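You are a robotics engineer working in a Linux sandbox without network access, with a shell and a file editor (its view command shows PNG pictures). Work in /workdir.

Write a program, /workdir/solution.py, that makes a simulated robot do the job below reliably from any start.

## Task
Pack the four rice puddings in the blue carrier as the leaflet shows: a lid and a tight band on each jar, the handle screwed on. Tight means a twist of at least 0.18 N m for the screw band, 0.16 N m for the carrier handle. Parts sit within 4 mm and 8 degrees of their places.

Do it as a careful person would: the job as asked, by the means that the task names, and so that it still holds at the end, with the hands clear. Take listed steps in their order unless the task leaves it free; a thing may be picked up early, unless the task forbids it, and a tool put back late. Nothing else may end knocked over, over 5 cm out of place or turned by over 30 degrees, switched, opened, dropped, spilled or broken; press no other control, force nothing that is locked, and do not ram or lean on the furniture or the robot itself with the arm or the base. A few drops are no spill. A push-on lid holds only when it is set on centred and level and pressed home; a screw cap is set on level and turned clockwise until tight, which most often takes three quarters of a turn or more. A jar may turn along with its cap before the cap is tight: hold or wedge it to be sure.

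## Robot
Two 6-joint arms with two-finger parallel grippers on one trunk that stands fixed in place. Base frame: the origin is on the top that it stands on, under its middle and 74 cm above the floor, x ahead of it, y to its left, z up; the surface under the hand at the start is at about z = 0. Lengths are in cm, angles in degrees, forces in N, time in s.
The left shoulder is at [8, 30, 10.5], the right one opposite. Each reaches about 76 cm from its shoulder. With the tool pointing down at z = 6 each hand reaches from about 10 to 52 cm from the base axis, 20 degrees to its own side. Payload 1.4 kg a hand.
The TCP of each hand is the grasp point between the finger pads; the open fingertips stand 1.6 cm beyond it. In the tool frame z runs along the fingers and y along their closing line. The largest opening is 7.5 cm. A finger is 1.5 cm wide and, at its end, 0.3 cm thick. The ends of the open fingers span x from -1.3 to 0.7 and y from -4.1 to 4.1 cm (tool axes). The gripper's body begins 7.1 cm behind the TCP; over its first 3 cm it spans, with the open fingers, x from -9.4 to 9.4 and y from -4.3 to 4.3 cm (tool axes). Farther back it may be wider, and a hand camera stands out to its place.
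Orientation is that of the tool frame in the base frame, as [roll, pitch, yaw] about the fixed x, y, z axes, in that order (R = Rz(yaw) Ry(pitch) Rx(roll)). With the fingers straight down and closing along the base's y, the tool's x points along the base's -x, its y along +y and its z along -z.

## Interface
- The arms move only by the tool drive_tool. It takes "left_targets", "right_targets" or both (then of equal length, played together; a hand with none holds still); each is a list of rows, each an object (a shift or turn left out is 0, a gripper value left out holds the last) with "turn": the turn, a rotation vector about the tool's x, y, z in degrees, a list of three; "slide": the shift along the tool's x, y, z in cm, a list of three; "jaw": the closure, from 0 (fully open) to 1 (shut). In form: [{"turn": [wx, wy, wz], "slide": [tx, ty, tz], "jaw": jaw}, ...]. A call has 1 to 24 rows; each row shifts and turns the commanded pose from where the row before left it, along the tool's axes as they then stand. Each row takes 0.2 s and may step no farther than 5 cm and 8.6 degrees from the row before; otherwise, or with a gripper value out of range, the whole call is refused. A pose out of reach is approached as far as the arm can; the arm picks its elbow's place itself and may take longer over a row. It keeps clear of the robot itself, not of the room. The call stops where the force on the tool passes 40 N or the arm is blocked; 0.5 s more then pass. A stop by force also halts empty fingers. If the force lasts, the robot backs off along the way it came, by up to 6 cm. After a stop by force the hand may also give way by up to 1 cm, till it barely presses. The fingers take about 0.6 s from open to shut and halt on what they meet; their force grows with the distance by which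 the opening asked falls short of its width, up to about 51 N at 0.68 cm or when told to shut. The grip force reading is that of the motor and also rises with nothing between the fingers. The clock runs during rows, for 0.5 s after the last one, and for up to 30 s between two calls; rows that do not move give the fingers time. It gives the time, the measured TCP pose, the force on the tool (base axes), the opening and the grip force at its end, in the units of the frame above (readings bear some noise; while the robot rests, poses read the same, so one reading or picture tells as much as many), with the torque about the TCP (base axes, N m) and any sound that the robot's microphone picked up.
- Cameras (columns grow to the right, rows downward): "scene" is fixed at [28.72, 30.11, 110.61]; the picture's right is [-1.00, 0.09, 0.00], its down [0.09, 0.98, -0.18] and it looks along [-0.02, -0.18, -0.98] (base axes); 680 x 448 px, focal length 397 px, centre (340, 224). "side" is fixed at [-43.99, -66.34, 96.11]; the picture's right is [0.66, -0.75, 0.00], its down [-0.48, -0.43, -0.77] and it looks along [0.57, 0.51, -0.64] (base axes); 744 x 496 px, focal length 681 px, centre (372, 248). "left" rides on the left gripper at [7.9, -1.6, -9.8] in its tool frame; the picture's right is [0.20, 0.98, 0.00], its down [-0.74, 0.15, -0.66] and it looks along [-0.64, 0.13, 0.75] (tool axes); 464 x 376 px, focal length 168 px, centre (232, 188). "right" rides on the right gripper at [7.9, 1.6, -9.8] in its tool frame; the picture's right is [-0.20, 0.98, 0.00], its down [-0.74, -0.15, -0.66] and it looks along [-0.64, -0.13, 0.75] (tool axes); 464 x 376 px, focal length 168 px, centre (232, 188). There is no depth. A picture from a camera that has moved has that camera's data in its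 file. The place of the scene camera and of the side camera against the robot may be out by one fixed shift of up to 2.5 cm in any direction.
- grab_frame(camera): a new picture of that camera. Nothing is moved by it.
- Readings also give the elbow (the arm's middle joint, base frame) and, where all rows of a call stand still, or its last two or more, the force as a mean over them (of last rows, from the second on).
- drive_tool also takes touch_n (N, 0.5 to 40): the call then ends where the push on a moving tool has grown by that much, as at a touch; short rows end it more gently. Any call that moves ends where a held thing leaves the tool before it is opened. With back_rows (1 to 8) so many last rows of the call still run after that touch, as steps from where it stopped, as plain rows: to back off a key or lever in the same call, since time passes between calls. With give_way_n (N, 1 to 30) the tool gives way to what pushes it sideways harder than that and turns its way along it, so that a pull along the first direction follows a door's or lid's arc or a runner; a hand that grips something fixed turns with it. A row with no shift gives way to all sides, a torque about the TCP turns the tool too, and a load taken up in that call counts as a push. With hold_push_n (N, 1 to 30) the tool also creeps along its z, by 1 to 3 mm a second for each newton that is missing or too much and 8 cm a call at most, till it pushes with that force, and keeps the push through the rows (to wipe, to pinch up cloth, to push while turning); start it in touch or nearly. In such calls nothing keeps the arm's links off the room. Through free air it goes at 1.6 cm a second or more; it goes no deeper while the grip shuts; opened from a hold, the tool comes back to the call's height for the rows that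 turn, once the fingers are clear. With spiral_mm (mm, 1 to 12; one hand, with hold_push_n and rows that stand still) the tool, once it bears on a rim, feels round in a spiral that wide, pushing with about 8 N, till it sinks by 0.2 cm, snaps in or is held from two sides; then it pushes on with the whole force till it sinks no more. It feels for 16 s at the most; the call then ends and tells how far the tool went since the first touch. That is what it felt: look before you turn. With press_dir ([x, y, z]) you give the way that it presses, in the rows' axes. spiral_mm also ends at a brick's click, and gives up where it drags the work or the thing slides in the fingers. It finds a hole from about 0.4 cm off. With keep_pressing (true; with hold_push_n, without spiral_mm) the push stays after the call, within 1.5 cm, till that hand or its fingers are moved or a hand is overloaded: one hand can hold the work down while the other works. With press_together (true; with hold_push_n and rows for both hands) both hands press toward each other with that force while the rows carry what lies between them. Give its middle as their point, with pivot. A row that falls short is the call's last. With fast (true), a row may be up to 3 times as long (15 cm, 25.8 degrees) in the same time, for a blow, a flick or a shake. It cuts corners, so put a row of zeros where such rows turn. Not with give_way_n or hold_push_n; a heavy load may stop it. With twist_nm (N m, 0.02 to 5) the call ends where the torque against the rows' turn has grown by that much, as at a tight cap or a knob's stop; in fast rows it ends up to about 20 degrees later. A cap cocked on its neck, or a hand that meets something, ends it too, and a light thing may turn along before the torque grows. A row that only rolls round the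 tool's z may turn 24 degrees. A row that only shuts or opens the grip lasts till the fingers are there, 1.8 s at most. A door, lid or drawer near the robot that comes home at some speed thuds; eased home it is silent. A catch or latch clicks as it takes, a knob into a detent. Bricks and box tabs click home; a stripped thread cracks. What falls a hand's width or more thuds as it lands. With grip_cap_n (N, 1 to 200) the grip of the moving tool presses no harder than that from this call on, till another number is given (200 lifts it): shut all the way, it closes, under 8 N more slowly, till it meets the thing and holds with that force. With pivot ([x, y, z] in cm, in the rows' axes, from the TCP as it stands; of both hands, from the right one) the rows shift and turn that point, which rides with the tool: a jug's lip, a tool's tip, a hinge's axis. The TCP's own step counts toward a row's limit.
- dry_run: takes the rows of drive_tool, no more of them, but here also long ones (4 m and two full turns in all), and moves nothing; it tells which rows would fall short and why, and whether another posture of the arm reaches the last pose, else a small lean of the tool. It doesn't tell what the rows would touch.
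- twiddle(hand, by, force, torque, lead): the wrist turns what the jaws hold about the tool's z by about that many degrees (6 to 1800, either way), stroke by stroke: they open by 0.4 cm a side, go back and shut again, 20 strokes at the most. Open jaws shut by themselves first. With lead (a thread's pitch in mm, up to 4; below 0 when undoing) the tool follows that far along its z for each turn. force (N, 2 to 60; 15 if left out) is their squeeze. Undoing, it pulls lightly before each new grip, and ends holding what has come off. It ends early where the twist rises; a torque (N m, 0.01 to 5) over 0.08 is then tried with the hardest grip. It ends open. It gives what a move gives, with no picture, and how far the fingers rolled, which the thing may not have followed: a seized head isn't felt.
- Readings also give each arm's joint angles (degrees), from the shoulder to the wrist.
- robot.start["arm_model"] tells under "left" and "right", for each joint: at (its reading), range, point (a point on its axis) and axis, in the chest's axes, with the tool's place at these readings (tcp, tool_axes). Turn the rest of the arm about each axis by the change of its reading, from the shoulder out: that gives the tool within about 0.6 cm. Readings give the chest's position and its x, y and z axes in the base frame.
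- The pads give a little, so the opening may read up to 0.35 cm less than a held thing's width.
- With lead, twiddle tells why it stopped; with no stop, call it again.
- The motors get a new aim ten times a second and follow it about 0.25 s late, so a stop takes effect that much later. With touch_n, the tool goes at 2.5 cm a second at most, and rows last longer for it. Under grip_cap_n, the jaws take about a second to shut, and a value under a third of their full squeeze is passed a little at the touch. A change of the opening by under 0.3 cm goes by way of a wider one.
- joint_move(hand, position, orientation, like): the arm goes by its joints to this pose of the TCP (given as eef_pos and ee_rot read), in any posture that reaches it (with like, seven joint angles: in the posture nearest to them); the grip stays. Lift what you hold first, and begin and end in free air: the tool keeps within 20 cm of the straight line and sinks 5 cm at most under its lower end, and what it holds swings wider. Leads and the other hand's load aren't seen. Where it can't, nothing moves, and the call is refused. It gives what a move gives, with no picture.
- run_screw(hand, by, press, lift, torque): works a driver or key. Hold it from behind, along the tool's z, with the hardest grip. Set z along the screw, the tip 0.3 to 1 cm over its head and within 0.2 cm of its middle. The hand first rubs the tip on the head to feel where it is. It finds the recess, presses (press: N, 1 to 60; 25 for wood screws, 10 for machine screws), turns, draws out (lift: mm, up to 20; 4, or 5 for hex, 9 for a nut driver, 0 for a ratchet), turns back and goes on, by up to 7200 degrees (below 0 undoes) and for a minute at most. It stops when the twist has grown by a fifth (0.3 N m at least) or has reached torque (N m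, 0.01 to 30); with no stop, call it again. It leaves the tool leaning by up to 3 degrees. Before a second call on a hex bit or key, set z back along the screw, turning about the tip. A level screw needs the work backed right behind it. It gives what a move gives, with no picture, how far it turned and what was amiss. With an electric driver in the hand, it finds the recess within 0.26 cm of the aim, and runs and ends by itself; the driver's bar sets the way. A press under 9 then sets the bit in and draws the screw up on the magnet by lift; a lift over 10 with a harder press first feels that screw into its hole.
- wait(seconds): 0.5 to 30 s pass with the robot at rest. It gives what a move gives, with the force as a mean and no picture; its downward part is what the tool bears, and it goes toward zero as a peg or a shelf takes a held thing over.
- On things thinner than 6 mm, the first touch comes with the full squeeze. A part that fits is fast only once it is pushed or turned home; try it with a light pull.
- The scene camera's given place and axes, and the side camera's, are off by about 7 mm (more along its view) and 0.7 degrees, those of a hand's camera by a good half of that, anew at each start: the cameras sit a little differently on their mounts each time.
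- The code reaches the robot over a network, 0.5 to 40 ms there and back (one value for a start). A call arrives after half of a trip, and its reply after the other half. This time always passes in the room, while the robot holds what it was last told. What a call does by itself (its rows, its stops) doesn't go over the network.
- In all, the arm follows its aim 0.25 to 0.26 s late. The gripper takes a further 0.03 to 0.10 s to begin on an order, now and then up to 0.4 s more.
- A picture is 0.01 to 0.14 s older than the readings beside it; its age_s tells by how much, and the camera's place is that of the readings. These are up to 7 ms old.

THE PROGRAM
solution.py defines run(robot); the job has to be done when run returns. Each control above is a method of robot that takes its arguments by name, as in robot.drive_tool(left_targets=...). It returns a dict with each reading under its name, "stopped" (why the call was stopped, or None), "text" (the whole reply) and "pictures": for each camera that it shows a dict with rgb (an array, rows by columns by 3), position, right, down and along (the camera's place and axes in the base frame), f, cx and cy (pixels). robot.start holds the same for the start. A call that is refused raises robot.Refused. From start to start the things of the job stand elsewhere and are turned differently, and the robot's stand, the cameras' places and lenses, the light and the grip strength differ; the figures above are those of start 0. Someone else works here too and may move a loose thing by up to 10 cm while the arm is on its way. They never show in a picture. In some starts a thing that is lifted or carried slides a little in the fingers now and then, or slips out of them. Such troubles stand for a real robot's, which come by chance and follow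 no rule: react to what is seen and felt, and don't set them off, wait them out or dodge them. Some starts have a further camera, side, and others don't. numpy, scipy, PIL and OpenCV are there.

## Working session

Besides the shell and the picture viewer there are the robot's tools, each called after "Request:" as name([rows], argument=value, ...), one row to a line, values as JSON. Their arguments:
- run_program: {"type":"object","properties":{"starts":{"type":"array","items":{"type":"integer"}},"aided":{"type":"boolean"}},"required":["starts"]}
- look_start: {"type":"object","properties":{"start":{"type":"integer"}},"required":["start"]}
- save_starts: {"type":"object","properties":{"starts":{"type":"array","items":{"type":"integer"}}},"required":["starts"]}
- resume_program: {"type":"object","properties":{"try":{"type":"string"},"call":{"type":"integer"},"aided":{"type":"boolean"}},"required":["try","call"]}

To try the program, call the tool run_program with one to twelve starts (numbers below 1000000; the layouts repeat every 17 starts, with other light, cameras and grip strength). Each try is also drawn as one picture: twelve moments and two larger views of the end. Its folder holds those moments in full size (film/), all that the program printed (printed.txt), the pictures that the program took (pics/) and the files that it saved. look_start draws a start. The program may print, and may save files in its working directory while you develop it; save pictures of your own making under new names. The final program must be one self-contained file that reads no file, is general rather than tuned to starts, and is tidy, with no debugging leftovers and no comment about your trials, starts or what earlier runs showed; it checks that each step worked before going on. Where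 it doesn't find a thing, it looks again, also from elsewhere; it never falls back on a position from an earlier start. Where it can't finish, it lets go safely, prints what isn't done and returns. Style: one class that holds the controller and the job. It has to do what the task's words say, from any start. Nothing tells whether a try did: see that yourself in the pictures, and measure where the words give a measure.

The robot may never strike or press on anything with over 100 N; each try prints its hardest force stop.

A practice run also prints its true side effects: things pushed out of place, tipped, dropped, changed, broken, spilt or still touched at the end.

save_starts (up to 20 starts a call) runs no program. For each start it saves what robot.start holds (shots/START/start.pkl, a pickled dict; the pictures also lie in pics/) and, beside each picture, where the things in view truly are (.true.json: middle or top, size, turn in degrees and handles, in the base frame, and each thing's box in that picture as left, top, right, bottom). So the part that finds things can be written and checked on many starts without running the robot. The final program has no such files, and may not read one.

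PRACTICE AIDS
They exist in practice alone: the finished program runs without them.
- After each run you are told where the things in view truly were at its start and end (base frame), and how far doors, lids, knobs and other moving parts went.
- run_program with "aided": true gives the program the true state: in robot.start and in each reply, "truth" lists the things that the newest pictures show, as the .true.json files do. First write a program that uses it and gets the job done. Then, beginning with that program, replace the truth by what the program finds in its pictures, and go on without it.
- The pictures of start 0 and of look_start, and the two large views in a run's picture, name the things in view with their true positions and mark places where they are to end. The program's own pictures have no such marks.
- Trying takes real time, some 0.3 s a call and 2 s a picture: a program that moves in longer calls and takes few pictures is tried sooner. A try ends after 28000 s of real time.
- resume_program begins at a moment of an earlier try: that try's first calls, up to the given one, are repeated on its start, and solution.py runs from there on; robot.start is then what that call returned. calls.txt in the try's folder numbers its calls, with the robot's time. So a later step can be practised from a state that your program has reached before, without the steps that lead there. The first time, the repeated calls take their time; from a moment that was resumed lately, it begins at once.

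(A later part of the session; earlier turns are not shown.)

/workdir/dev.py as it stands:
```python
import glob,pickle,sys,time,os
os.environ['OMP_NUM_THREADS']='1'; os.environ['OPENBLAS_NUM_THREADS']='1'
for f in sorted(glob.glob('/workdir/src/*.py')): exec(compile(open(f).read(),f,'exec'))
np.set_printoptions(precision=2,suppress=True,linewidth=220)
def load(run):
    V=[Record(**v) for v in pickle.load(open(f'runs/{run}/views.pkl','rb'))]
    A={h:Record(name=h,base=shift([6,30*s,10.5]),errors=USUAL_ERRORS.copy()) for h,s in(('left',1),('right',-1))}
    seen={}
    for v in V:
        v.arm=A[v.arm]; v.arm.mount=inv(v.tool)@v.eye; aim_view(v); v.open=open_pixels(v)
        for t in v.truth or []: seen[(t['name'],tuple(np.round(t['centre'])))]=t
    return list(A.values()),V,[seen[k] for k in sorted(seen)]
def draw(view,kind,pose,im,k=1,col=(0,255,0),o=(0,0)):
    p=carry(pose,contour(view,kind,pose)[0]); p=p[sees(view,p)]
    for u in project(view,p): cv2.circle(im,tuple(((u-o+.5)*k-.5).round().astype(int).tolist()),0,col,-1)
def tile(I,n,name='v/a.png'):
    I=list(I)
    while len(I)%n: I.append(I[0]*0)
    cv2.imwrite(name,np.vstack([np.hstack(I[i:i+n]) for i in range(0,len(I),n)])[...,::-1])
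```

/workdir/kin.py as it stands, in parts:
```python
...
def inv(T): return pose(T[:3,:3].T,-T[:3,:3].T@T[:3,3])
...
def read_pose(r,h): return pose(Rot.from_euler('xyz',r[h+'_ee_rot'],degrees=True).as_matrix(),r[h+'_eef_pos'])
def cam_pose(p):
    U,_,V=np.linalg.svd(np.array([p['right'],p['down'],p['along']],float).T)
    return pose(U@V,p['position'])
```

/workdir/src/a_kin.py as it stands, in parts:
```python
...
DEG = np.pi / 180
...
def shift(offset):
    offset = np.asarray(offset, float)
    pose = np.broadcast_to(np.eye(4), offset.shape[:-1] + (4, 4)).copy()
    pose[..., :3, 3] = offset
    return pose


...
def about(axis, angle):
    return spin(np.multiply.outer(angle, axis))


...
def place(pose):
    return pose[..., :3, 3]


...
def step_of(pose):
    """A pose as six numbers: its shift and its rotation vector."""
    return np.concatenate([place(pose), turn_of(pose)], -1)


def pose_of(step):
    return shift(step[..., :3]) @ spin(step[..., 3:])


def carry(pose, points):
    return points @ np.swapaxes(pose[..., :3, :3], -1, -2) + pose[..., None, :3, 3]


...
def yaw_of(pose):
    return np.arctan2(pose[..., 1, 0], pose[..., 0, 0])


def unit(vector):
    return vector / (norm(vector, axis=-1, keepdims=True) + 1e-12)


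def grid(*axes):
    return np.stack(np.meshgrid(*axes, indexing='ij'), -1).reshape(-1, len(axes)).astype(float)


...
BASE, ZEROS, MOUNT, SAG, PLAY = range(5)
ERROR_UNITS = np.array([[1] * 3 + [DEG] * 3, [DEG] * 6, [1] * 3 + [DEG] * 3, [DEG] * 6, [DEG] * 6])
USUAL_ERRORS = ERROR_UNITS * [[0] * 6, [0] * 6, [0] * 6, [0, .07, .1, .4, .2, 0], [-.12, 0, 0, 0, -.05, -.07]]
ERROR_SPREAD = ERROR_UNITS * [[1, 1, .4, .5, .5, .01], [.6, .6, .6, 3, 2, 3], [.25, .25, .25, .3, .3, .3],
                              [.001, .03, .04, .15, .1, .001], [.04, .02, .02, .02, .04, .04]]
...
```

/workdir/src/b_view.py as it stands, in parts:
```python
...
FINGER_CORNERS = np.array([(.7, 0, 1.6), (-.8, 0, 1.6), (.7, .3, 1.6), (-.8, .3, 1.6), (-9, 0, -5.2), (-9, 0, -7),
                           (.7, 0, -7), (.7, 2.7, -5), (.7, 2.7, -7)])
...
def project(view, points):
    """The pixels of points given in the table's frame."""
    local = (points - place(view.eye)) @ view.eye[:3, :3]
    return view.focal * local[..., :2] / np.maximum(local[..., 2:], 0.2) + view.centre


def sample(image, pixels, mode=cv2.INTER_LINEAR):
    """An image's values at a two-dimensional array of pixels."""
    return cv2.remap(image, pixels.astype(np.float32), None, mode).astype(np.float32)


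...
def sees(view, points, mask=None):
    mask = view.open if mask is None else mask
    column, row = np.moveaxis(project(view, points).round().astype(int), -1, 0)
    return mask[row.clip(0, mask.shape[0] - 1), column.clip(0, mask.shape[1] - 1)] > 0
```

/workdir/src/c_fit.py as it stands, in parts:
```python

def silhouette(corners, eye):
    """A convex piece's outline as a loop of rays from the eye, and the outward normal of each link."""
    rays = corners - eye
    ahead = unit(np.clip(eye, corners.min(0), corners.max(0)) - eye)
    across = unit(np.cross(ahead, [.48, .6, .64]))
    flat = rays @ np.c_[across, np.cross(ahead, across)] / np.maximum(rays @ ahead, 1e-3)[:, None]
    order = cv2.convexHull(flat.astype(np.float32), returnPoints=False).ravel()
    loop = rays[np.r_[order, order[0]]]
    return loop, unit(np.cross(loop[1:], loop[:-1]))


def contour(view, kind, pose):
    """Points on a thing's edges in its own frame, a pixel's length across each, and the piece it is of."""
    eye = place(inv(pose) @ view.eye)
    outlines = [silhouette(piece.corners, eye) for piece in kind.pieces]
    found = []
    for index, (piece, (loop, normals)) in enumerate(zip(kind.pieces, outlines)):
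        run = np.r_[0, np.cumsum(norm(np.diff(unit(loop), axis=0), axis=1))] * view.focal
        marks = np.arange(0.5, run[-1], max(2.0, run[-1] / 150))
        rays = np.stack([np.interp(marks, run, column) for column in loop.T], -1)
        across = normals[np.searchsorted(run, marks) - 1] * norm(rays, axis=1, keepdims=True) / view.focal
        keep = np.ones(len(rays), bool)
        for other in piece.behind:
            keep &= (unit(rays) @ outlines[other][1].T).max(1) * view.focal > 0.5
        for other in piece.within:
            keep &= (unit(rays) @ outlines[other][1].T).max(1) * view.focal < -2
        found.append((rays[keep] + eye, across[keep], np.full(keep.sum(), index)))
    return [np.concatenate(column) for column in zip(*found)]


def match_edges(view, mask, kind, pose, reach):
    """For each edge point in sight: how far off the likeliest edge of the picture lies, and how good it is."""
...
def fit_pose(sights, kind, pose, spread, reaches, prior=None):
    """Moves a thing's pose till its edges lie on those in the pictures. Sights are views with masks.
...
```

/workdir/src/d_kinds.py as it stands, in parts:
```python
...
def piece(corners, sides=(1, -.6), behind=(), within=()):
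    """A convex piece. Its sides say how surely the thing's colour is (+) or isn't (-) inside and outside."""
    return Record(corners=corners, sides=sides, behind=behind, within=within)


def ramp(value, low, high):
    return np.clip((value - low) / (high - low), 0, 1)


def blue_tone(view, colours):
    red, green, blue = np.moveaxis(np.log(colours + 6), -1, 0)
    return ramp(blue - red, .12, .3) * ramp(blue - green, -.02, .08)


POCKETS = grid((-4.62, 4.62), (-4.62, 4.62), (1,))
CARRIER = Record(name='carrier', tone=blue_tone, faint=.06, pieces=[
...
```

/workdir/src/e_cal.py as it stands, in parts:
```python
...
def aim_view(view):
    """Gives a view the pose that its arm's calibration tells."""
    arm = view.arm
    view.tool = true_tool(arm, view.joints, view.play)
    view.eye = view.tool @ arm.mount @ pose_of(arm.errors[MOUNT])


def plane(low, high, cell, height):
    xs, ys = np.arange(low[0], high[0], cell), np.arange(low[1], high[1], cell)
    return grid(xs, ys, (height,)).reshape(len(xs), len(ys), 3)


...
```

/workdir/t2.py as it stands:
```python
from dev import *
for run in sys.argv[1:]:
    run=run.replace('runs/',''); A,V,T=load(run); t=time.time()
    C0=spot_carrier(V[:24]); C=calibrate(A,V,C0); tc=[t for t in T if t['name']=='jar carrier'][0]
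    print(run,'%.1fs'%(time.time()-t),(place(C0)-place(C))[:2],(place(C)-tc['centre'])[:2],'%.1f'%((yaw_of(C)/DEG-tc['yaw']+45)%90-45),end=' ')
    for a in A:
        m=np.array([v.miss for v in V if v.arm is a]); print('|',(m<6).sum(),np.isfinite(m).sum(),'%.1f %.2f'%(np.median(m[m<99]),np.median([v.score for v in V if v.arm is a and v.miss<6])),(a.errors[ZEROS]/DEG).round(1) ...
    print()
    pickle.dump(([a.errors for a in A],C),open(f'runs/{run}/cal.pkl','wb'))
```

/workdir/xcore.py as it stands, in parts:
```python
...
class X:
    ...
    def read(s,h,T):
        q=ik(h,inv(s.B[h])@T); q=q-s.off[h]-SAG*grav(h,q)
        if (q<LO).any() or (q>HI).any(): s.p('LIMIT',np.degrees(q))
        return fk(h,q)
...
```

```bash
cd /workdir && cat > t3.py <<'EOF'
from dev import *
I=[];J=[]
for k in range(12):
    A,V,T=load(f'009_start{k}')
    for a in A:
        W=[v for v in V if v.arm is a]; I.append(cv2.resize(W[15].image,None,fx=.6,fy=.6,interpolation=cv2.INTER_AREA))
        if k<3: print(step_of(a.mount)*[1,1,1,57.3,57.3,57.3],np.std([place(inv(v['tool'])@v['eye']) for v in pickle.load(open(f'runs/009_start{k}/views.pkl','rb')) if v['arm']==a.name],0),W[0].focal)
tile(I,6)
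EOF
python t3.py
```

```text
[  7.84  -1.62  -9.78 -34.27 -27.88  74.73] [0.02 0.02 0.02] 167.7
[  7.85   1.65  -9.93 -29.51 -36.17  96.82] [0.07 0.05 0.04] 167.7
[  7.85  -1.62  -9.76 -34.25 -28.04  74.69] [0.02 0.02 0.02] 167.7
[  7.89   1.62  -9.93 -29.38 -36.24  96.88] [0.06 0.06 0.03] 167.7
[  7.85  -1.61  -9.74 -34.41 -27.94  74.79] [0.02 0.02 0.02] 167.7
[  7.96   1.59  -9.99 -29.57 -36.18  96.79] [0.11 0.07 0.04] 167.7
```

View /workdir/v/a.png

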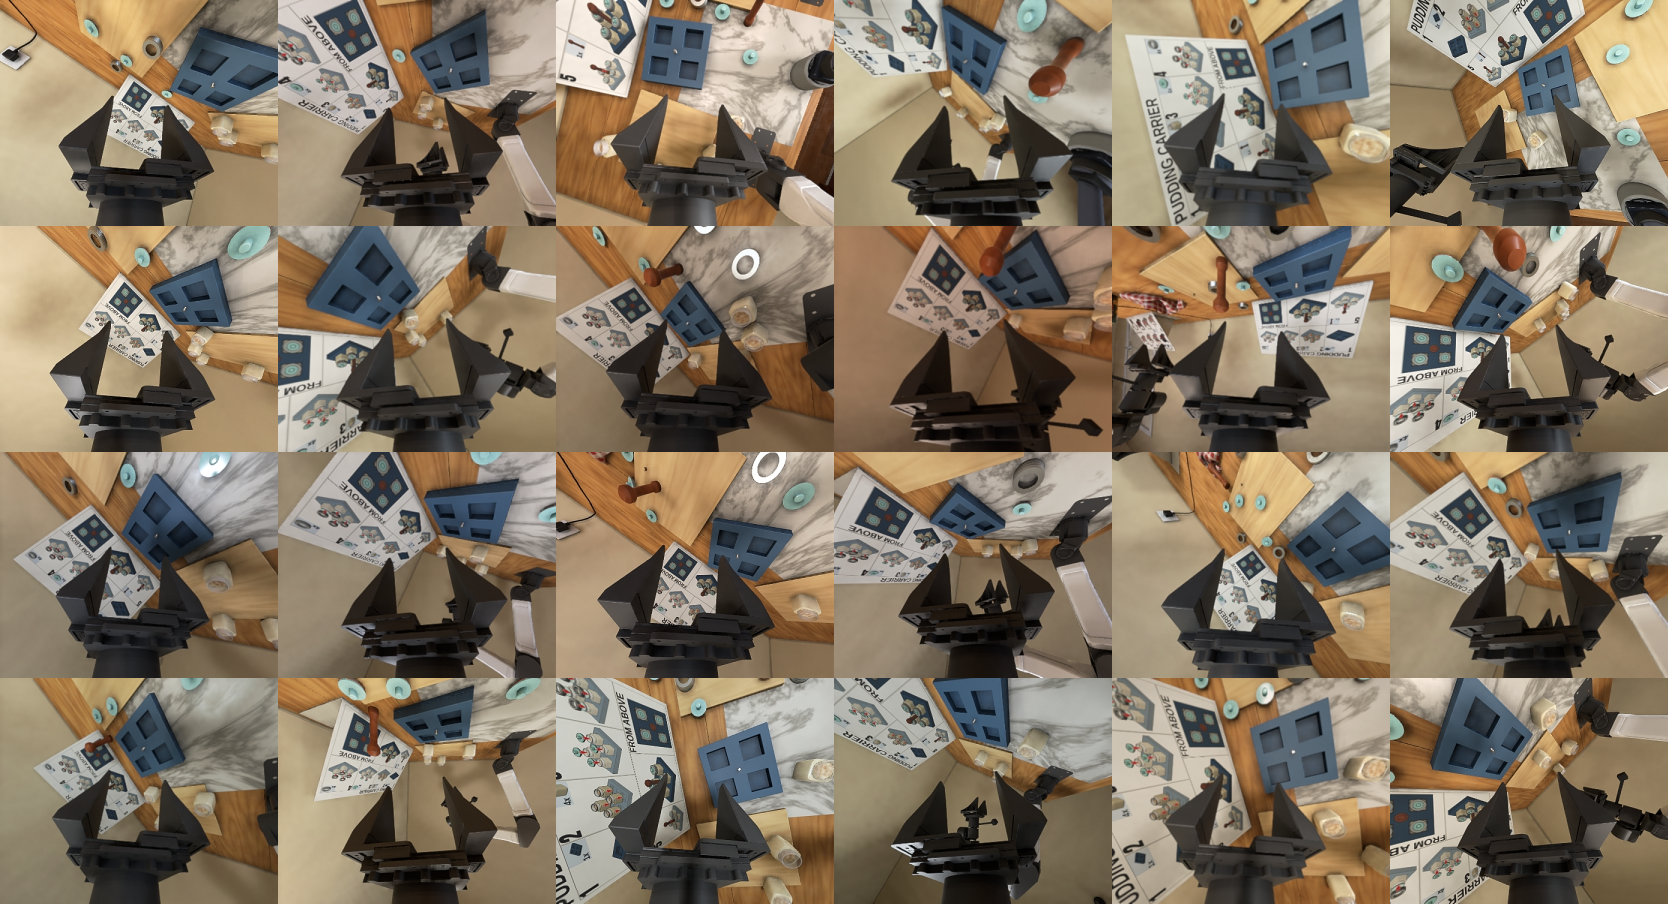

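```bash
cd /workdir && cat >> dev.py <<'EOF'
def loadcal(run):
    A,V,T=load(run); E,C=pickle.load(open(f'runs/{run}/cal.pkl','rb'))
    for a,e in zip(A,E): a.errors=e
    for v in V: aim_view(v)
    tc=[t for t in T if t['name']=='jar carrier'][0]; dy=((yaw_of(C)/DEG-tc['yaw']+45)%90-45)*DEG
    G=shift(place(C))@about(Z,dy)@shift([-tc['centre'][0],-tc['centre'][1],0])
    for t in T: t['c']=carry(G,np.array([t['centre']]))[0]; t['k']=t['name'].split()[-1]; t['y']=t.get('yaw',0)*DEG+dy
    return A,V,T,C
EOF
cat > t3.py <<'EOF'
from dev import *
import kin
for k in (2,5):
  s=pickle.load(open(f'shots/{k}/start.pkl','rb'))
  for h in('left','right'):
    M=inv(kin.read_pose(s,h))@kin.cam_pose(s['pictures'][h])
    print(h,place(M),np.array([norm(place(inv(v['tool'])@v['eye']@inv(M))) for v in pickle.load(open(f'runs/009_start{k}/views.pkl','rb')) if v['arm']==h]))
def ch(c): c=np.log(np.array(c)+6); return np.stack([c[...,0]-c[...,1],c[...,2]-c[...,1]],-1)
print('grip marble(sd) | carrier lid jar handle band board wood')
for k in range(12):
    A,V,T,C=loadcal(f'009_start{k}')
    ring=np.array([[np.cos(a),np.sin(a),0] for a in np.arange(8)*.785])
    P={'marble':grid((10,12,14),(-5,0,5),(0,)),'carrier':carry(C,grid((-8.5,0,8.5),(-8.5,8.5),(3,)))}
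    for n,o in(('lid',ring*1.4-.1*Z),('jar',ring*.8-1*Z),('handle',ring*.5+4.5*Z),('band',ring*2.1+.8*Z),('board',ring*9)): P[n]=np.vstack([t['c']+o for t in T if t['k']==n])
    P['wood']=grid((52,55),(-30,-35,45,50),(0,))
    for a in A:
        W=[v for v in V if v.arm is a]; R={}
        for n,p in P.items(): R[n]=np.array([ch(np.median(sample(v.image,project(v,p[sees(v,p)])[None])[0],0)) for v in W if sees(v,p).sum()>3])
        g=np.array([ch(np.median(v.image[300:370,200:270].reshape(-1,3),0)) for v in W]); m=np.median(R['marble'],0)
        print(k,np.median(g,0),m,R['marble'].std(0),'|',*[np.median(R[n],0)-m for n in list(P)[1:]])
EOF
python t3.py | tr -s ' '
```

```text
left [ 7.83 -1.63 -9.76] [0.03 0.06 0.07 0.02 0.03 0.11 0.03 0.04 0.07 0.04 0.07 0.03 0.07 0.07 0.09 0.03 0.04 0.04 0.08 0.03 0.09 0.06]
right [ 8.04 1.66 -9.9 ] [0.07 0.15 0.1 0.11 0.07 0.18 0.09 0.02 0.07 0.22 0.18 0.15 0.36 0.32 0.35 0.15 0.24 0.19 0.17 0.09 0.07 0.12]
left [ 7.89 -1.62 -9.8 ] [0.05 0.05 0.05 0.04 0.02 0.05 0.04 0.05 0.04 0.02 0.05 0.03 0.04 0.03 0.05 0.03 0.01 0.04 0.03 0.07 0.08 0.06]
right [ 7.82 1.75 -9.88] [0.07 0.14 0.16 0.14 0.15 0.22 0.16 0.2 0.1 0.2 0.22 0.05 0.28 0.29 0.27 0.16 0.21 0.22 0.07 0.2 0.19 0.1 ]
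grip marble(sd) | carrier lid jar handle band board wood
0 [ 0.05 -0.08] [ 0.06 -0.12] [0.01 0.01] | [-0.26 0.25] [-0.25 0.05] [ 0.03 -0.1 ] [ 0.47 -0.05] [ 0.04 -0.06] [ 0.15 -0.3 ] [ 0.33 -0.47]
0 [ 0.07 -0.04] [ 0.08 -0.09] [0.01 0.02] | [-0.27 0.25] [-0.24 0.05] [ 0.06 -0.13] [ 0.45 -0.32] [ 0.01 -0.05] [ 0.14 -0.29] [ 0.34 -0.5 ]
1 [ 0.07 -0.06] [ 0.06 -0.09] [0.01 0.01] | [-0.28 0.26] [-0.26 0.04] [ 0.04 -0.09] [ 0.59 -0.46] [ 0.03 -0.08] [ 0.16 -0.28] [ 0.33 -0.47]
1 [ 0.02 -0.01] [ 0.03 -0.09] [0. 0.01] | [-0.29 0.28] [-0.25 0.05] [ 0.03 -0.1 ] [ 0.59 -0.4 ] [ 0.04 -0.07] [ 0.17 -0.3 ] [ 0.17 -0.22]
2 [ 0.04 -0.08] [ 0.02 -0.08] [0.03 0.01] | [-0.28 0.23] [-0.2 0.02] [ 0.05 -0.13] [ 0.65 -0.54] [ 0.06 -0.11] [ 0.16 -0.32] [ 0.31 -0.5 ]
2 [ 0.02 -0.05] [ 0.02 -0.07] [0. 0.] | [-0.29 0.24] [-0.22 0.03] [ 0.05 -0.16] [ 0.6 -0.51] [ 0.01 -0.05] [ 0.13 -0.3 ] [ 0.33 -0.49]
3 [ 0.06 -0.08] [ 0.06 -0.08] [0.01 0.01] | [-0.28 0.25] [-0.22 0.03] [ 0.05 -0.12] [ 0.3 -0.4] [ 0.06 -0.1 ] [ 0.14 -0.29] [ 0.22 -0.38]
3 [ 0.03 -0.02] [ 0.04 -0.08] [0.01 0.01] | [-0.31 0.27] [-0.24 0.05] [ 0.05 -0.11] [ 0.31 -0.35] [ 0.01 -0. ] [ 0.13 -0.28] [ 0.23 -0.38]
4 [ 0.13 -0.1 ] [ 0.11 -0.13] [0.01 0.01] | [-0.28 0.27] [-0.27 0.04] [ 0.05 -0.1 ] [ 0.56 -0.4 ] [ 0.03 -0.04] [ 0.17 -0.3 ] [ 0.3 -0.46]
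4 [ 0.21 -0.11] [ 0.18 -0.16] [0.01 0.01] | [-0.17 0.22] [-0.25 0.03] [ 0.05 -0.11] [ 0.56 -0.37] [ 0.01 -0.02] [ 0.17 -0.29] [ 0.24 -0.36]
5 [ 0.08 -0.08] [ 0.07 -0.09] [0.01 0.01] | [-0.26 0.25] [-0.25 0.04] [ 0.07 -0.09] [ 0.57 -0.45] [ 0.06 -0.07] [ 0.15 -0.31] [ 0.33 -0.5 ]
5 [ 0.09 -0.08] [ 0.06 -0.11] [0. 0.01] | [-0.29 0.26] [-0.24 0.03] [ 0.06 -0.14] [ 0.52 -0.35] [ 0.04 -0.06] [ 0.14 -0.3 ] [ 0.33 -0.49]
6 [ 0.07 -0.08] [ 0.03 -0.03] [0.01 0.03] | [-0.28 0.27] [-0.27 0.04] [ 0.07 -0.12] [ 0.66 -0.57] [ 0.08 -0.12] [ 0.15 -0.28] [ 0.29 -0.39]
6 [0.04 0.02] [ 0.04 -0.03] [0. 0.] | [-0.32 0.28] [-0.27 0.04] [ 0.06 -0.14] [ 0.6 -0.42] [ 0.03 -0.08] [ 0.16 -0.29] [ 0.29 -0.39]
7 [ 0.08 -0.06] [ 0.35 -0.51] [0.06 0.1 ] | [-0.56 0.68] [-0.52 0.44] [-0.22 0.32] [ 0.35 -0.03] [-0.25 0.38] [-0.1 0.11] [ 0.06 -0.08]
7 [ 0.07 -0.04] [ 0.31 -0.48] [0.04 0.15] | [-0.55 0.69] [-0.51 0.45] [-0.21 0.31] [0.3 0.04] [-0.27 0.42] [-0.08 0.12] [ 0.07 -0.08]
8 [ 0. -0.04] [ 0.04 -0.08] [0.01 0.01] | [-0.27 0.25] [-0.28 0.03] [ 0.06 -0.1 ] [ 0.32 -0.47] [ 0.03 -0.05] [ 0.13 -0.29] [ 0.33 -0.47]
8 [ 0.05 -0.04] [ 0.06 -0.11] [0.01 0.01] | [-0.3 0.28] [-0.26 0.04] [ 0.04 -0.09] [ 0.37 -0.44] [ 0.01 -0.02] [ 0.15 -0.27] [ 0.33 -0.47]
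9 [ 0.03 -0.07] [ 0.02 -0.08] [0.01 0.01] | [-0.28 0.25] [-0.24 0.03] [ 0.04 -0.09] [ 0.57 -0.38] [ 0.06 -0.1 ] [ 0.14 -0.29] [ 0.24 -0.33]
9 [ 0.07 -0.06] [ 0.04 -0.09] [0.01 0.01] | [-0.3 0.25] [-0.22 0.03] [ 0.04 -0.12] [ 0.56 -0.42] [ 0.02 -0.05] [ 0.15 -0.31] [ 0.11 -0.18]
10 [ 0.04 -0.07] [-0. -0.03] [0.01 0.02] | [-0.27 0.24] [-0.21 0.02] [ 0.08 -0.15] [ 0.7 -0.63] [ 0.07 -0.13] [ 0.13 -0.3 ] [ 0.31 -0.48]
10 [0. 0.] [-0. -0.03] [0. 0.] | [-0.31 0.25] [-0.22 0.03] [ 0.06 -0.16] [ 0.58 -0.46] [ 0.01 -0.04] [ 0.14 -0.28] [ 0.32 -0.51]
11 [ 0.09 -0.12] [ 0.06 -0.1 ] [0.01 0.03] | [-0.26 0.24] [-0.23 0.03] [ 0.08 -0.16] [ 0.32 -0.46] [ 0.04 -0.06] [ 0.16 -0.3 ] [ 0.32 -0.49]
11 [ 0.07 -0.07] [ 0.05 -0.09] [0. 0.01] | [-0.29 0.26] [-0.23 0.04] [ 0.06 -0.15] [ 0.34 -0.46] [-0.01 0.04] [ 0.15 -0.3 ] [ 0.33 -0.5 ]
```

```bash
cd /workdir && cat > t3.py <<'EOF'
from dev import *
I=[]
for k,i in((8,0),(10,1)):
    A,V,T,C=loadcal(f'009_start{k}'); W=[v for v in V if v.arm is A[i]]
    m=np.mean([v.image for v in W],0); o=np.array([100,140]); K=5
    im=cv2.resize((np.clip(m[140:290,100:370]/200,0,1)**.8*255).astype(np.uint8),None,fx=K,fy=K,interpolation=cv2.INTER_CUBIC)
    f=FINGER_CORNERS+W[0].gap/2*Y; print(W[0].gap,np.mean([v.gap for v in W]))
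    draw(Record(**{**vars(W[0]),'open':W[0].open*0+1}),Record(pieces=[piece(f),piece(f*[1,-1,1])]),W[0].tool,im,K,o=o); I.append(im)
tile(I,1)
EOF
python t3.py
```

```text
7.52 7.520000000000001
7.48 7.479999999999999
```

View /workdir/v/a.png

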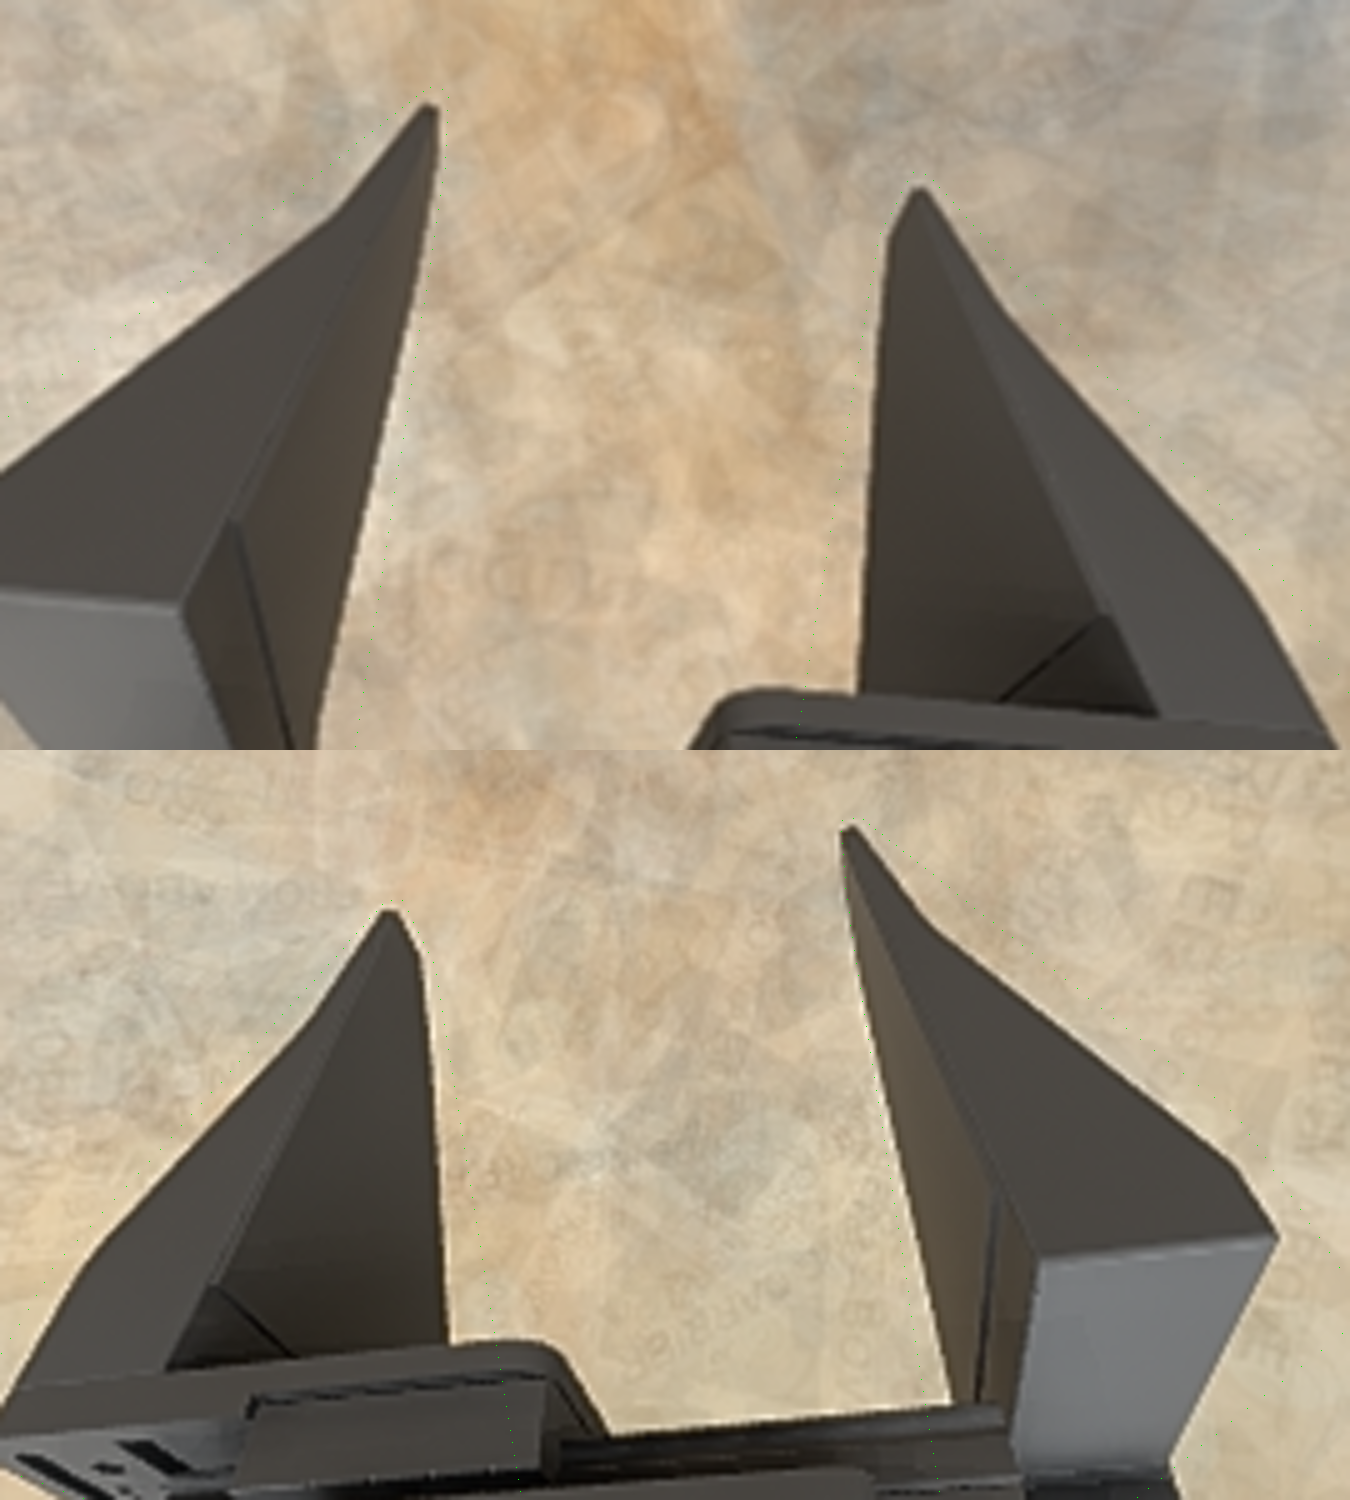

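```bash
cd /workdir && python - <<'EOF'
import re
def sub(f,a,b):
    s=open(f).read(); assert s.count(a)==1,(f,a,s.count(a)); open(f,'w').write(s.replace(a,b))
open('ed.py','w').write('''def sub(f,a,b):
    import glob
    f=glob.glob('/workdir/src/'+f+'*.py')[0] if '.' not in f else f
    s=open(f).read(); assert s.count(a)==1,(f,a[:60],s.count(a)); open(f,'w').write(s.replace(a,b))
def fun(f,name,text):
    "replace a whole def (module level or method)"
    import glob,re
    f=glob.glob('/workdir/src/'+f+'*.py')[0]; s=open(f).read()
    m=re.search(r'^( *)def '+name+r'\\(.*\\n(?:\\1 +.*\\n|\\n(?=\\n*\\1 +\\S))*',s,re.M); assert m,name
    open(f,'w').write(s[:m.start()]+text.strip('\\n')+'\\n'*bool(text)+s[m.end():])
''')
from ed import *
fun('c_','silhouette','''
def silhouette(piece, eye):
    """A piece's outline as a chain of rays from the eye, and the outward normal of each link."""
    rays = piece.corners - eye
    if piece.convex:
        ahead = unit(np.clip(0, rays.min(0), rays.max(0)))
        across = unit(np.cross(ahead, [.48, .6, .64]))
        flat = rays @ np.c_[across, np.cross(ahead, across)] / np.maximum(rays @ ahead, 1e-3)[:, None]
        order = cv2.convexHull(flat.astype(np.float32), returnPoints=False).ravel()
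        rays = rays[np.r_[order, order[0]]]
    return rays, unit(np.cross(rays[1:], rays[:-1]))
''')
sub('c_','silhouette(piece.corners, eye)','silhouette(piece, eye)')
fun('d_','piece','''
def piece(corners, sides=(1, -.6), behind=(), within=(), convex=True):
    """The hull of some corners, or the line through them, as a piece of a thing.

    Its sides say how surely the thing's colour is (+) or isn't (-) inside and outside its outline.
    The outline counts only where it is not behind, and is within, the pieces with these numbers.
    """
    return Record(corners=corners, sides=sides, behind=behind, within=within, convex=convex)
''')
fun('d_','blue_tone','''
def blue_tone(view, colours):
    red, blue = tint(colours, view.arm.white)
    return ramp(blue - red, .15, .35) * ramp(blue, .06, .15)
''')
open('src/b_view.py','a').write('''

def tint(colours, white=(0, 0)):
    """Red and blue against green, as logarithms: both are zero for white, whatever the brightness."""
    red, green, blue = np.moveaxis(np.log(colours + np.float32(6)), -1, 0)
    return red - green - white[0], blue - green - white[1]


def white_of(views):
    """A camera's colour cast: that of the grey hand, refined on the bright things of nearly that tint."""
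    hand = np.vstack([view.image[view.open == 0][::20] for view in views])
    white = np.median(tint(hand), axis=1) - [0, .03]
    colours = np.vstack([view.image[view.open > 0][::20] for view in views])
    tints = np.transpose(tint(colours[(colours.min(1) > 90) & (colours.max(1) < 245)]))
    for _ in range(8):
        white = np.median(np.vstack([white, tints[norm(tints - white, axis=1) < .06]]), axis=0)
    return white.astype(np.float32)
''')
sub('dev.py',"    return list(A.values()),V","    for a in A.values():\n        a.white=white_of([v for v in V if v.arm is a]); a.mount=pose_of(np.mean([step_of(v.m) for v in V if v.arm is a],0))\n    return list(A.values()),V")
sub('dev.py',"v.arm.mount=inv","v.m=v.arm.mount=inv")
sub('a_','[.25, .25, .25, .3, .3, .3]','[.25, .25, .45, .3, .3, .3]')
EOF
python t2.py runs/009_start* | grep -E 'start(4|0) '
cat > t3.py <<'EOF'
from dev import *
from scipy.optimize import least_squares
def edge(p): return np.array([(.7,p[0],p[1]),(.7,p[2],p[3]),(.7,p[4],-2.5),(.7,p[5],p[6]),(.7,p[7],p[12]),(.7,0,p[12]),(p[8],0,p[12]),(p[9],0,.3),(p[10],0,-1.3),(p[11],0,-3.2)])
def kind(p,gap=7.5):
    e=edge(p)+gap/2*Y; return Record(pieces=[piece(e[::-1],(1,-1),convex=False),piece(e*[1,-1,1],(1,-1),convex=False)],faint=.1,tone=lambda v,c:ramp(c.mean(-1),c.mean(-1).max(-1,keepdims=True)+1,c.mean(-1).min(-1,keepdims=True)))
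U=[]
for k in range(12):
    A,V,T,C=loadcal(f'009_start{k}')
    for a in A:
        W=[v for v in V if v.arm is a]; U.append(Record(image=np.mean([v.image for v in W],0,dtype=np.float32),eye=a.mount,open=W[0].open*0+1,focal=W[0].focal,centre=W[0].centre,P=inv(a.mount@pose_of(a.errors[MOUNT])@inv(a.mount)),e=a.errors[MOUNT],w=a.white))
p=np.array([3.6,-5.6,3.5,-4.7,1.9,.6,-.2,.15,-.8,-1.8,-3,-4.8,1.6])
sp=(.4,.4,.4,.5,.5,.5)
for it in range(12):
    for u in U: u.fit=fit_pose([(u,u.open)],kind(p),u.P,sp,(4,2) if it<3 else (2,1),prior=np.eye(4)); u.P=u.fit.pose
    M=[match_edges(u,u.open,kind(p),u.P,5 if it<3 else 1.5) for u in U]
    def res(x):
        out=[]
        for i,(u,m) in enumerate(zip(U,M)):
            P=u.P@pose_of(x[13+6*i:19+6*i]); eye=place(inv(P)@u.eye); rays=unit(carry(inv(P)@u.P,m.points+m.offsets[:,None]*m.across)-eye)
            N=np.vstack([silhouette(pc,eye)[1] for pc in kind(x[:13]).pieces])
            if not hasattr(m,'seg'):
                c=np.vstack([np.c_[pc.corners[:-1],pc.corners[1:]] for pc in kind(p).pieces]); m.seg=(norm(m.points[:,None]-c[:,:3],axis=2)+norm(m.points[:,None]-c[:,3:],axis=2)-norm(c[:,:3]-c[:,3:],axis=1)).argmin(1)
            out+=[(rays*N[m.seg]).sum(1)*167.7*m.quality,step_of(P)/(np.array(sp)*ERROR_UNITS[0])]
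        return np.concatenate(out+[(x[:13]-p)/.1])
    x=np.r_[p,np.zeros(6*len(U))]; r=res(x); J=np.stack([(res(x+1e-5*e)-r)/1e-5 for e in np.eye(len(x))],1); p=p-np.linalg.lstsq(J,r,rcond=None)[0][:13]
print(edge(p).tolist().__repr__()[:0],p,np.std(r))
D=[]
for u in U:
    e=step_of(inv(u.eye)@inv(u.P)@u.eye)/ERROR_UNITS[0]; t1=place(inv(u.eye)@u.P); t2=place(inv(u.eye@pose_of(u.e))); D.append(np.r_[e,t1-t2,u.fit.score])
D=np.array(D); print(D.mean(0),D.std(0),D[:,-1].min(),sep='\n')
EOF
python t3.py
```

```text
009_start0 2.1s [ 2.71 -0.13] [-2.01  0.23] -0.2 | 15 15 1.7 0.94 [ 0.3 -0.1  0.1  3.8  0.6 -0.5] [-0.12 -0.06 -0.69] | 13 14 2.0 0.92 [-0.4 -0.1 -0.3  5.1  1.2 -0.1] [ 0.08 -0.39 -0.35] 
009_start4 2.1s [-0.7  -0.35] [-0.1   0.05] 0.2 | 14 14 1.3 0.90 [-0.4 -0.  -0.1 -1.2  1.7 -1.2] [ 0.07  0.06 -0.1 ] | 13 14 1.9 0.78 [ 0.2  0.3 -0.1  1.1 -0.3 -0.7] [-0.18 -0.08  0.6 ] 
 [ 3.69 -5.98  2.55 -5.87  1.34  0.7  -1.14  0.18 -0.52 -1.76 -2.82 -4.08  1.71] 0.41306553510512123
[ 0.03 -0.26  0.15  0.11 -0.   -0.01 -0.01  0.24 -0.39  0.69]
[0.21 0.23 0.38 0.1  0.07 0.29 0.03 0.04 0.05 0.06]
0.5718114356161873
```

```bash
cd /workdir && cat > t4.py <<'EOF'
from dev import *
for k,i,P,Q in((8,0,[(430,104),(333,218),(920,187),(1000,305),(1238,570),(180,608)],[(889,238),(876,400),(868,550),(858,690)]),(10,1,[(850,76),(935,180),(1232,413),(1279,488),(1040,508),(390,160),(310,272),(95,505)],[(421,208),(436,380),(449,590)])):
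    A,V,T,C=loadcal(f'009_start{k}'); a=A[i]; M=a.mount@pose_of(a.errors[MOUNT])
    for L,ax,val in((P,0,.7),(Q,1,3.75*(1-2*i))):
        u=(np.array(L)+.5)/5-.5+[100,140]; d=np.c_[(u-[231.5,187.5])/167.7,np.ones(len(u))]@M[:3,:3].T
        print((place(M)+d*((val-M[ax,3])/d[:,ax])[:,None]).round(2).tolist())
EOF
python t4.py
```

```text
[[0.7, -3.93, 1.16], [0.7, -4.53, -1.64], [0.7, 3.81, 1.19], [0.7, 4.36, -1.35], [0.7, 5.93, -5.03], [0.7, -4.32, -6.44]]
[[-0.46, 3.75, 1.23], [-2.16, 3.75, -0.89], [-3.5, 3.75, -2.8], [-4.75, 3.75, -4.41]]
[[0.7, 3.84, 1.32], [0.7, 4.44, -1.55], [0.7, 6.14, -5.57], [0.7, 6.13, -6.36], [0.7, 4.18, -6.31], [0.7, -3.88, 1.25], [0.7, -4.47, -1.38], [0.7, -5.96, -4.99]]
[[-0.36, -3.75, 1.2], [-2.29, -3.75, -1.12], [-4.28, -3.75, -3.85]]
```

```bash
cd /workdir && python - <<'EOF'
from ed import *
sub('t3.py',"np.array([(.7,p[0],p[1]),(.7,p[2],p[3]),(.7,p[4],-2.5),(.7,p[5],p[6]),(.7,p[7],p[12]),(.7,0,p[12]),(p[8],0,p[12]),(p[9],0,.3),(p[10],0,-1.3),(p[11],0,-3.2)])","p.reshape(-1,3)")
sub('t3.py',"p=np.array([3.6,-5.6,3.5,-4.7,1.9,.6,-.2,.15,-.8,-1.8,-3,-4.8,1.6])","p=p0=np.array([(.7,2.35,-6.2),(.7,2.3,-5.3),(.7,.7,-1.5),(.7,.2,1.25),(.7,0,1.25),(-.4,0,1.2),(-2.2,0,-1),(-4.2,0,-3.7)]).ravel()\nfor u in U: u.P0=u.P")
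s=open('t3.py').read().replace('13+6*i:19','24+6*i:30').replace(':13]',':24]').replace('(x[:24]-p)/.1','(x[:24]-p0)/.2').replace('step_of(P)/(np.array(sp)*ERROR_UNITS[0])','step_of(inv(u.P0)@P)/(np.array(sp)*ERROR_UNITS[0])').replace('sp=(.4,.4,.4,.5,.5,.5)','sp=(.1,.1,.1,.5,.5,.5)').replace('prior=np.eye(4)','prior=u.P0')
s+='''print(edge(p).round(2).tolist()); I=[]
for u in U[16:22:5]:
    im=cv2.resize(u.image[140:290,90:380].astype(np.uint8),None,fx=3,fy=3,interpolation=cv2.INTER_CUBIC); draw(u,kind(p),u.P,im,3,(255,0,0),o=(90,140)); I.append(im)
tile(I,2)
'''
open('t3.py','w').write(s)
EOF
python t3.py
```

```text
 [ 0.41  2.64 -5.53  0.86  2.1  -5.1   0.83  0.64 -1.56  0.76  0.19  1.18  0.68 -0.02  1.23 -0.33 -0.06  1.14 -2.05 -0.02 -0.83 -4.39  0.13 -3.53] 0.1395508528644342
[ 0.03 -0.02 -0.24  0.05  0.01 -0.02 -0.01 -0.01  0.    0.84]
[0.19 0.22 0.38 0.23 0.18 0.25 0.04 0.03 0.04 0.08]
0.701790850262109
[[0.41, 2.64, -5.53], [0.86, 2.1, -5.1], [0.83, 0.64, -1.56], [0.76, 0.19, 1.18], [0.68, -0.02, 1.23], [-0.33, -0.06, 1.14], [-2.05, -0.02, -0.83], [-4.39, 0.13, -3.53]]
```

View /workdir/v/a.png

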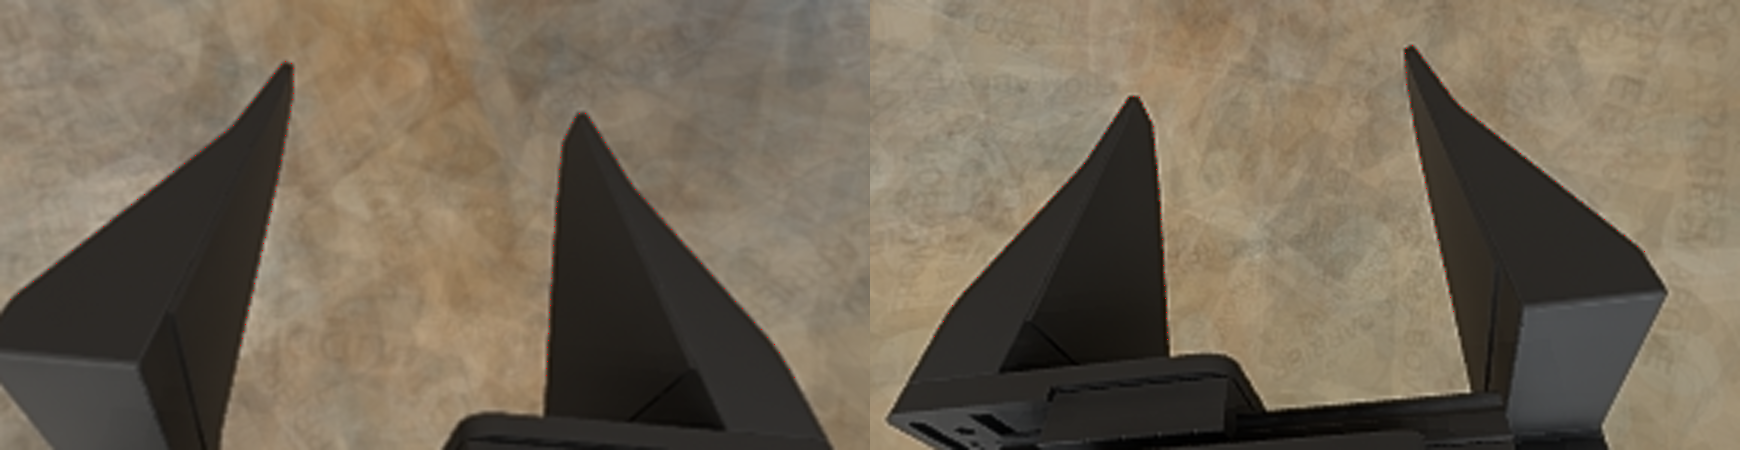

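```bash
cd /workdir && mv t3.py old/fingers.py
python - <<'EOF'
from ed import *
sub('d_','''POCKETS = grid''','''def cream_tone(view, colours):
    red, blue = tint(colours, view.arm.white)
    return ramp(blue, -.03, -.08) * ramp(blue, -.27, -.2) * ramp(red, -.06, -.01) * ramp(red, .2, .14)


def mint_tone(view, colours):
    red, blue = tint(colours, view.arm.white)
    return ramp(red, -.06, -.14) * ramp(blue, .17, .11)


def brown_tone(view, colours):
    red, blue = tint(colours, view.arm.white)
    return ramp(red + .8 * blue, 0, .1) * ramp(red, .12, .25) * ramp(red + 2.5 * blue, .1, -.1)


def grey_tone(view, colours):
    red, blue = tint(colours, view.arm.white)
    return ramp(blue, -.26, -.16) * ramp(red, -.14, -.06) * ramp(red, .2, .12)


def board_tone(view, colours):
    red, blue = tint(colours, view.arm.white)
    return ramp(red, .05, .09) * ramp(red, .25, .2) * ramp(blue, -.18, -.23)


POCKETS = grid''')
EOF
cat > t3.py <<'EOF'
from dev import *
def weight(view,points):
    ray=place(view.eye)-points; d2=(ray**2).sum(-1); return (sees(view,points)*(ray[...,2]*25/d2)**3).astype(np.float32)
I=[]
for k in map(int,sys.argv[1:]):
    A,V,T,C=loadcal(f'009_start{k}'); t=time.time(); out=[]
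    def vote(f,h,cell=.3):
        P=plane((5,-66),(62,72),cell,h); s=0;n=0
        for v in V:
            w=weight(v,P); x=f(v,sample(v.image,project(v,P))); w=w if x.ndim==2 else w[...,None]; s=s+w*x; n=n+w
        return s/(n+.05)
    def ori(v,c):
        L=np.log(c+20); g=cv2.Sobel(L,-1,0,1)+1j*cv2.Sobel(L,-1,1,0); g=(g*g).sum(2); return g/(abs(g)+.5)
    def ring(h):
        o=vote(ori,h); z=plane((-3.3,-3.3),(3.4,3.4),.3,0)@[1,1j,0]; K=np.conj(z*z)/(abs(z)**2+1e-9)*sum(np.exp(-.5*((abs(z)-r)/.2)**2) for r in(1.6,2.65)); K/=abs(K).sum()
        return cv2.filter2D(o.real,-1,K.real)-cv2.filter2D(o.imag,-1,K.imag)
    out.append(vote(lambda v,c:c,1))
    out.append(255*np.dstack([np.maximum(vote(brown_tone,11),vote(brown_tone,2)),vote(mint_tone,1.5),vote(cream_tone,4)]))
    r=np.max([ring(h) for h in(1.6,2.1,2.6)],0); out.append(255*np.dstack([r*2,r*2,vote(board_tone,1)*.6]))
    print(time.time()-t,[round(float(r[int((t['c'][0]-5)/.3)-1:,int((t['c'][1]+66)/.3)-1:][:4,:4].max()),2) for t in T if t['k']=='band'],np.sort(r[r==cv2.dilate(r,np.ones((15,15)))])[::-1][:14])
    I+=[np.clip(o,0,255).astype(np.uint8)[::-1,::-1] for o in out]
tile(I,3)
EOF
python t3.py 0 1 4 7 8
```

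```text
3.4681193828582764 [0.77, 0.72, 0.66, 0.64] [0.77 0.72 0.66 0.64 0.5  0.5  0.49 0.37 0.37 0.36 0.34 0.33 0.3  0.29]
2.4930782318115234 [0.74, 0.58, 0.73, 0.75] [0.75 0.74 0.73 0.58 0.55 0.51 0.38 0.35 0.34 0.34 0.32 0.31 0.3  0.27]
2.5682528018951416 [0.68, 0.57, 0.77, 0.69] [0.77 0.69 0.68 0.57 0.53 0.51 0.47 0.46 0.36 0.33 0.31 0.3  0.28 0.27]
2.565725564956665 [0.79, 0.71, 0.61, 0.74] [0.79 0.74 0.71 0.61 0.47 0.43 0.4  0.35 0.35 0.35 0.34 0.31 0.28 0.28]
2.711845874786377 [0.77, 0.69, 0.8, 0.69] [0.8  0.77 0.69 0.69 0.52 0.5  0.49 0.41 0.36 0.36 0.36 0.33 0.31 0.28]
```

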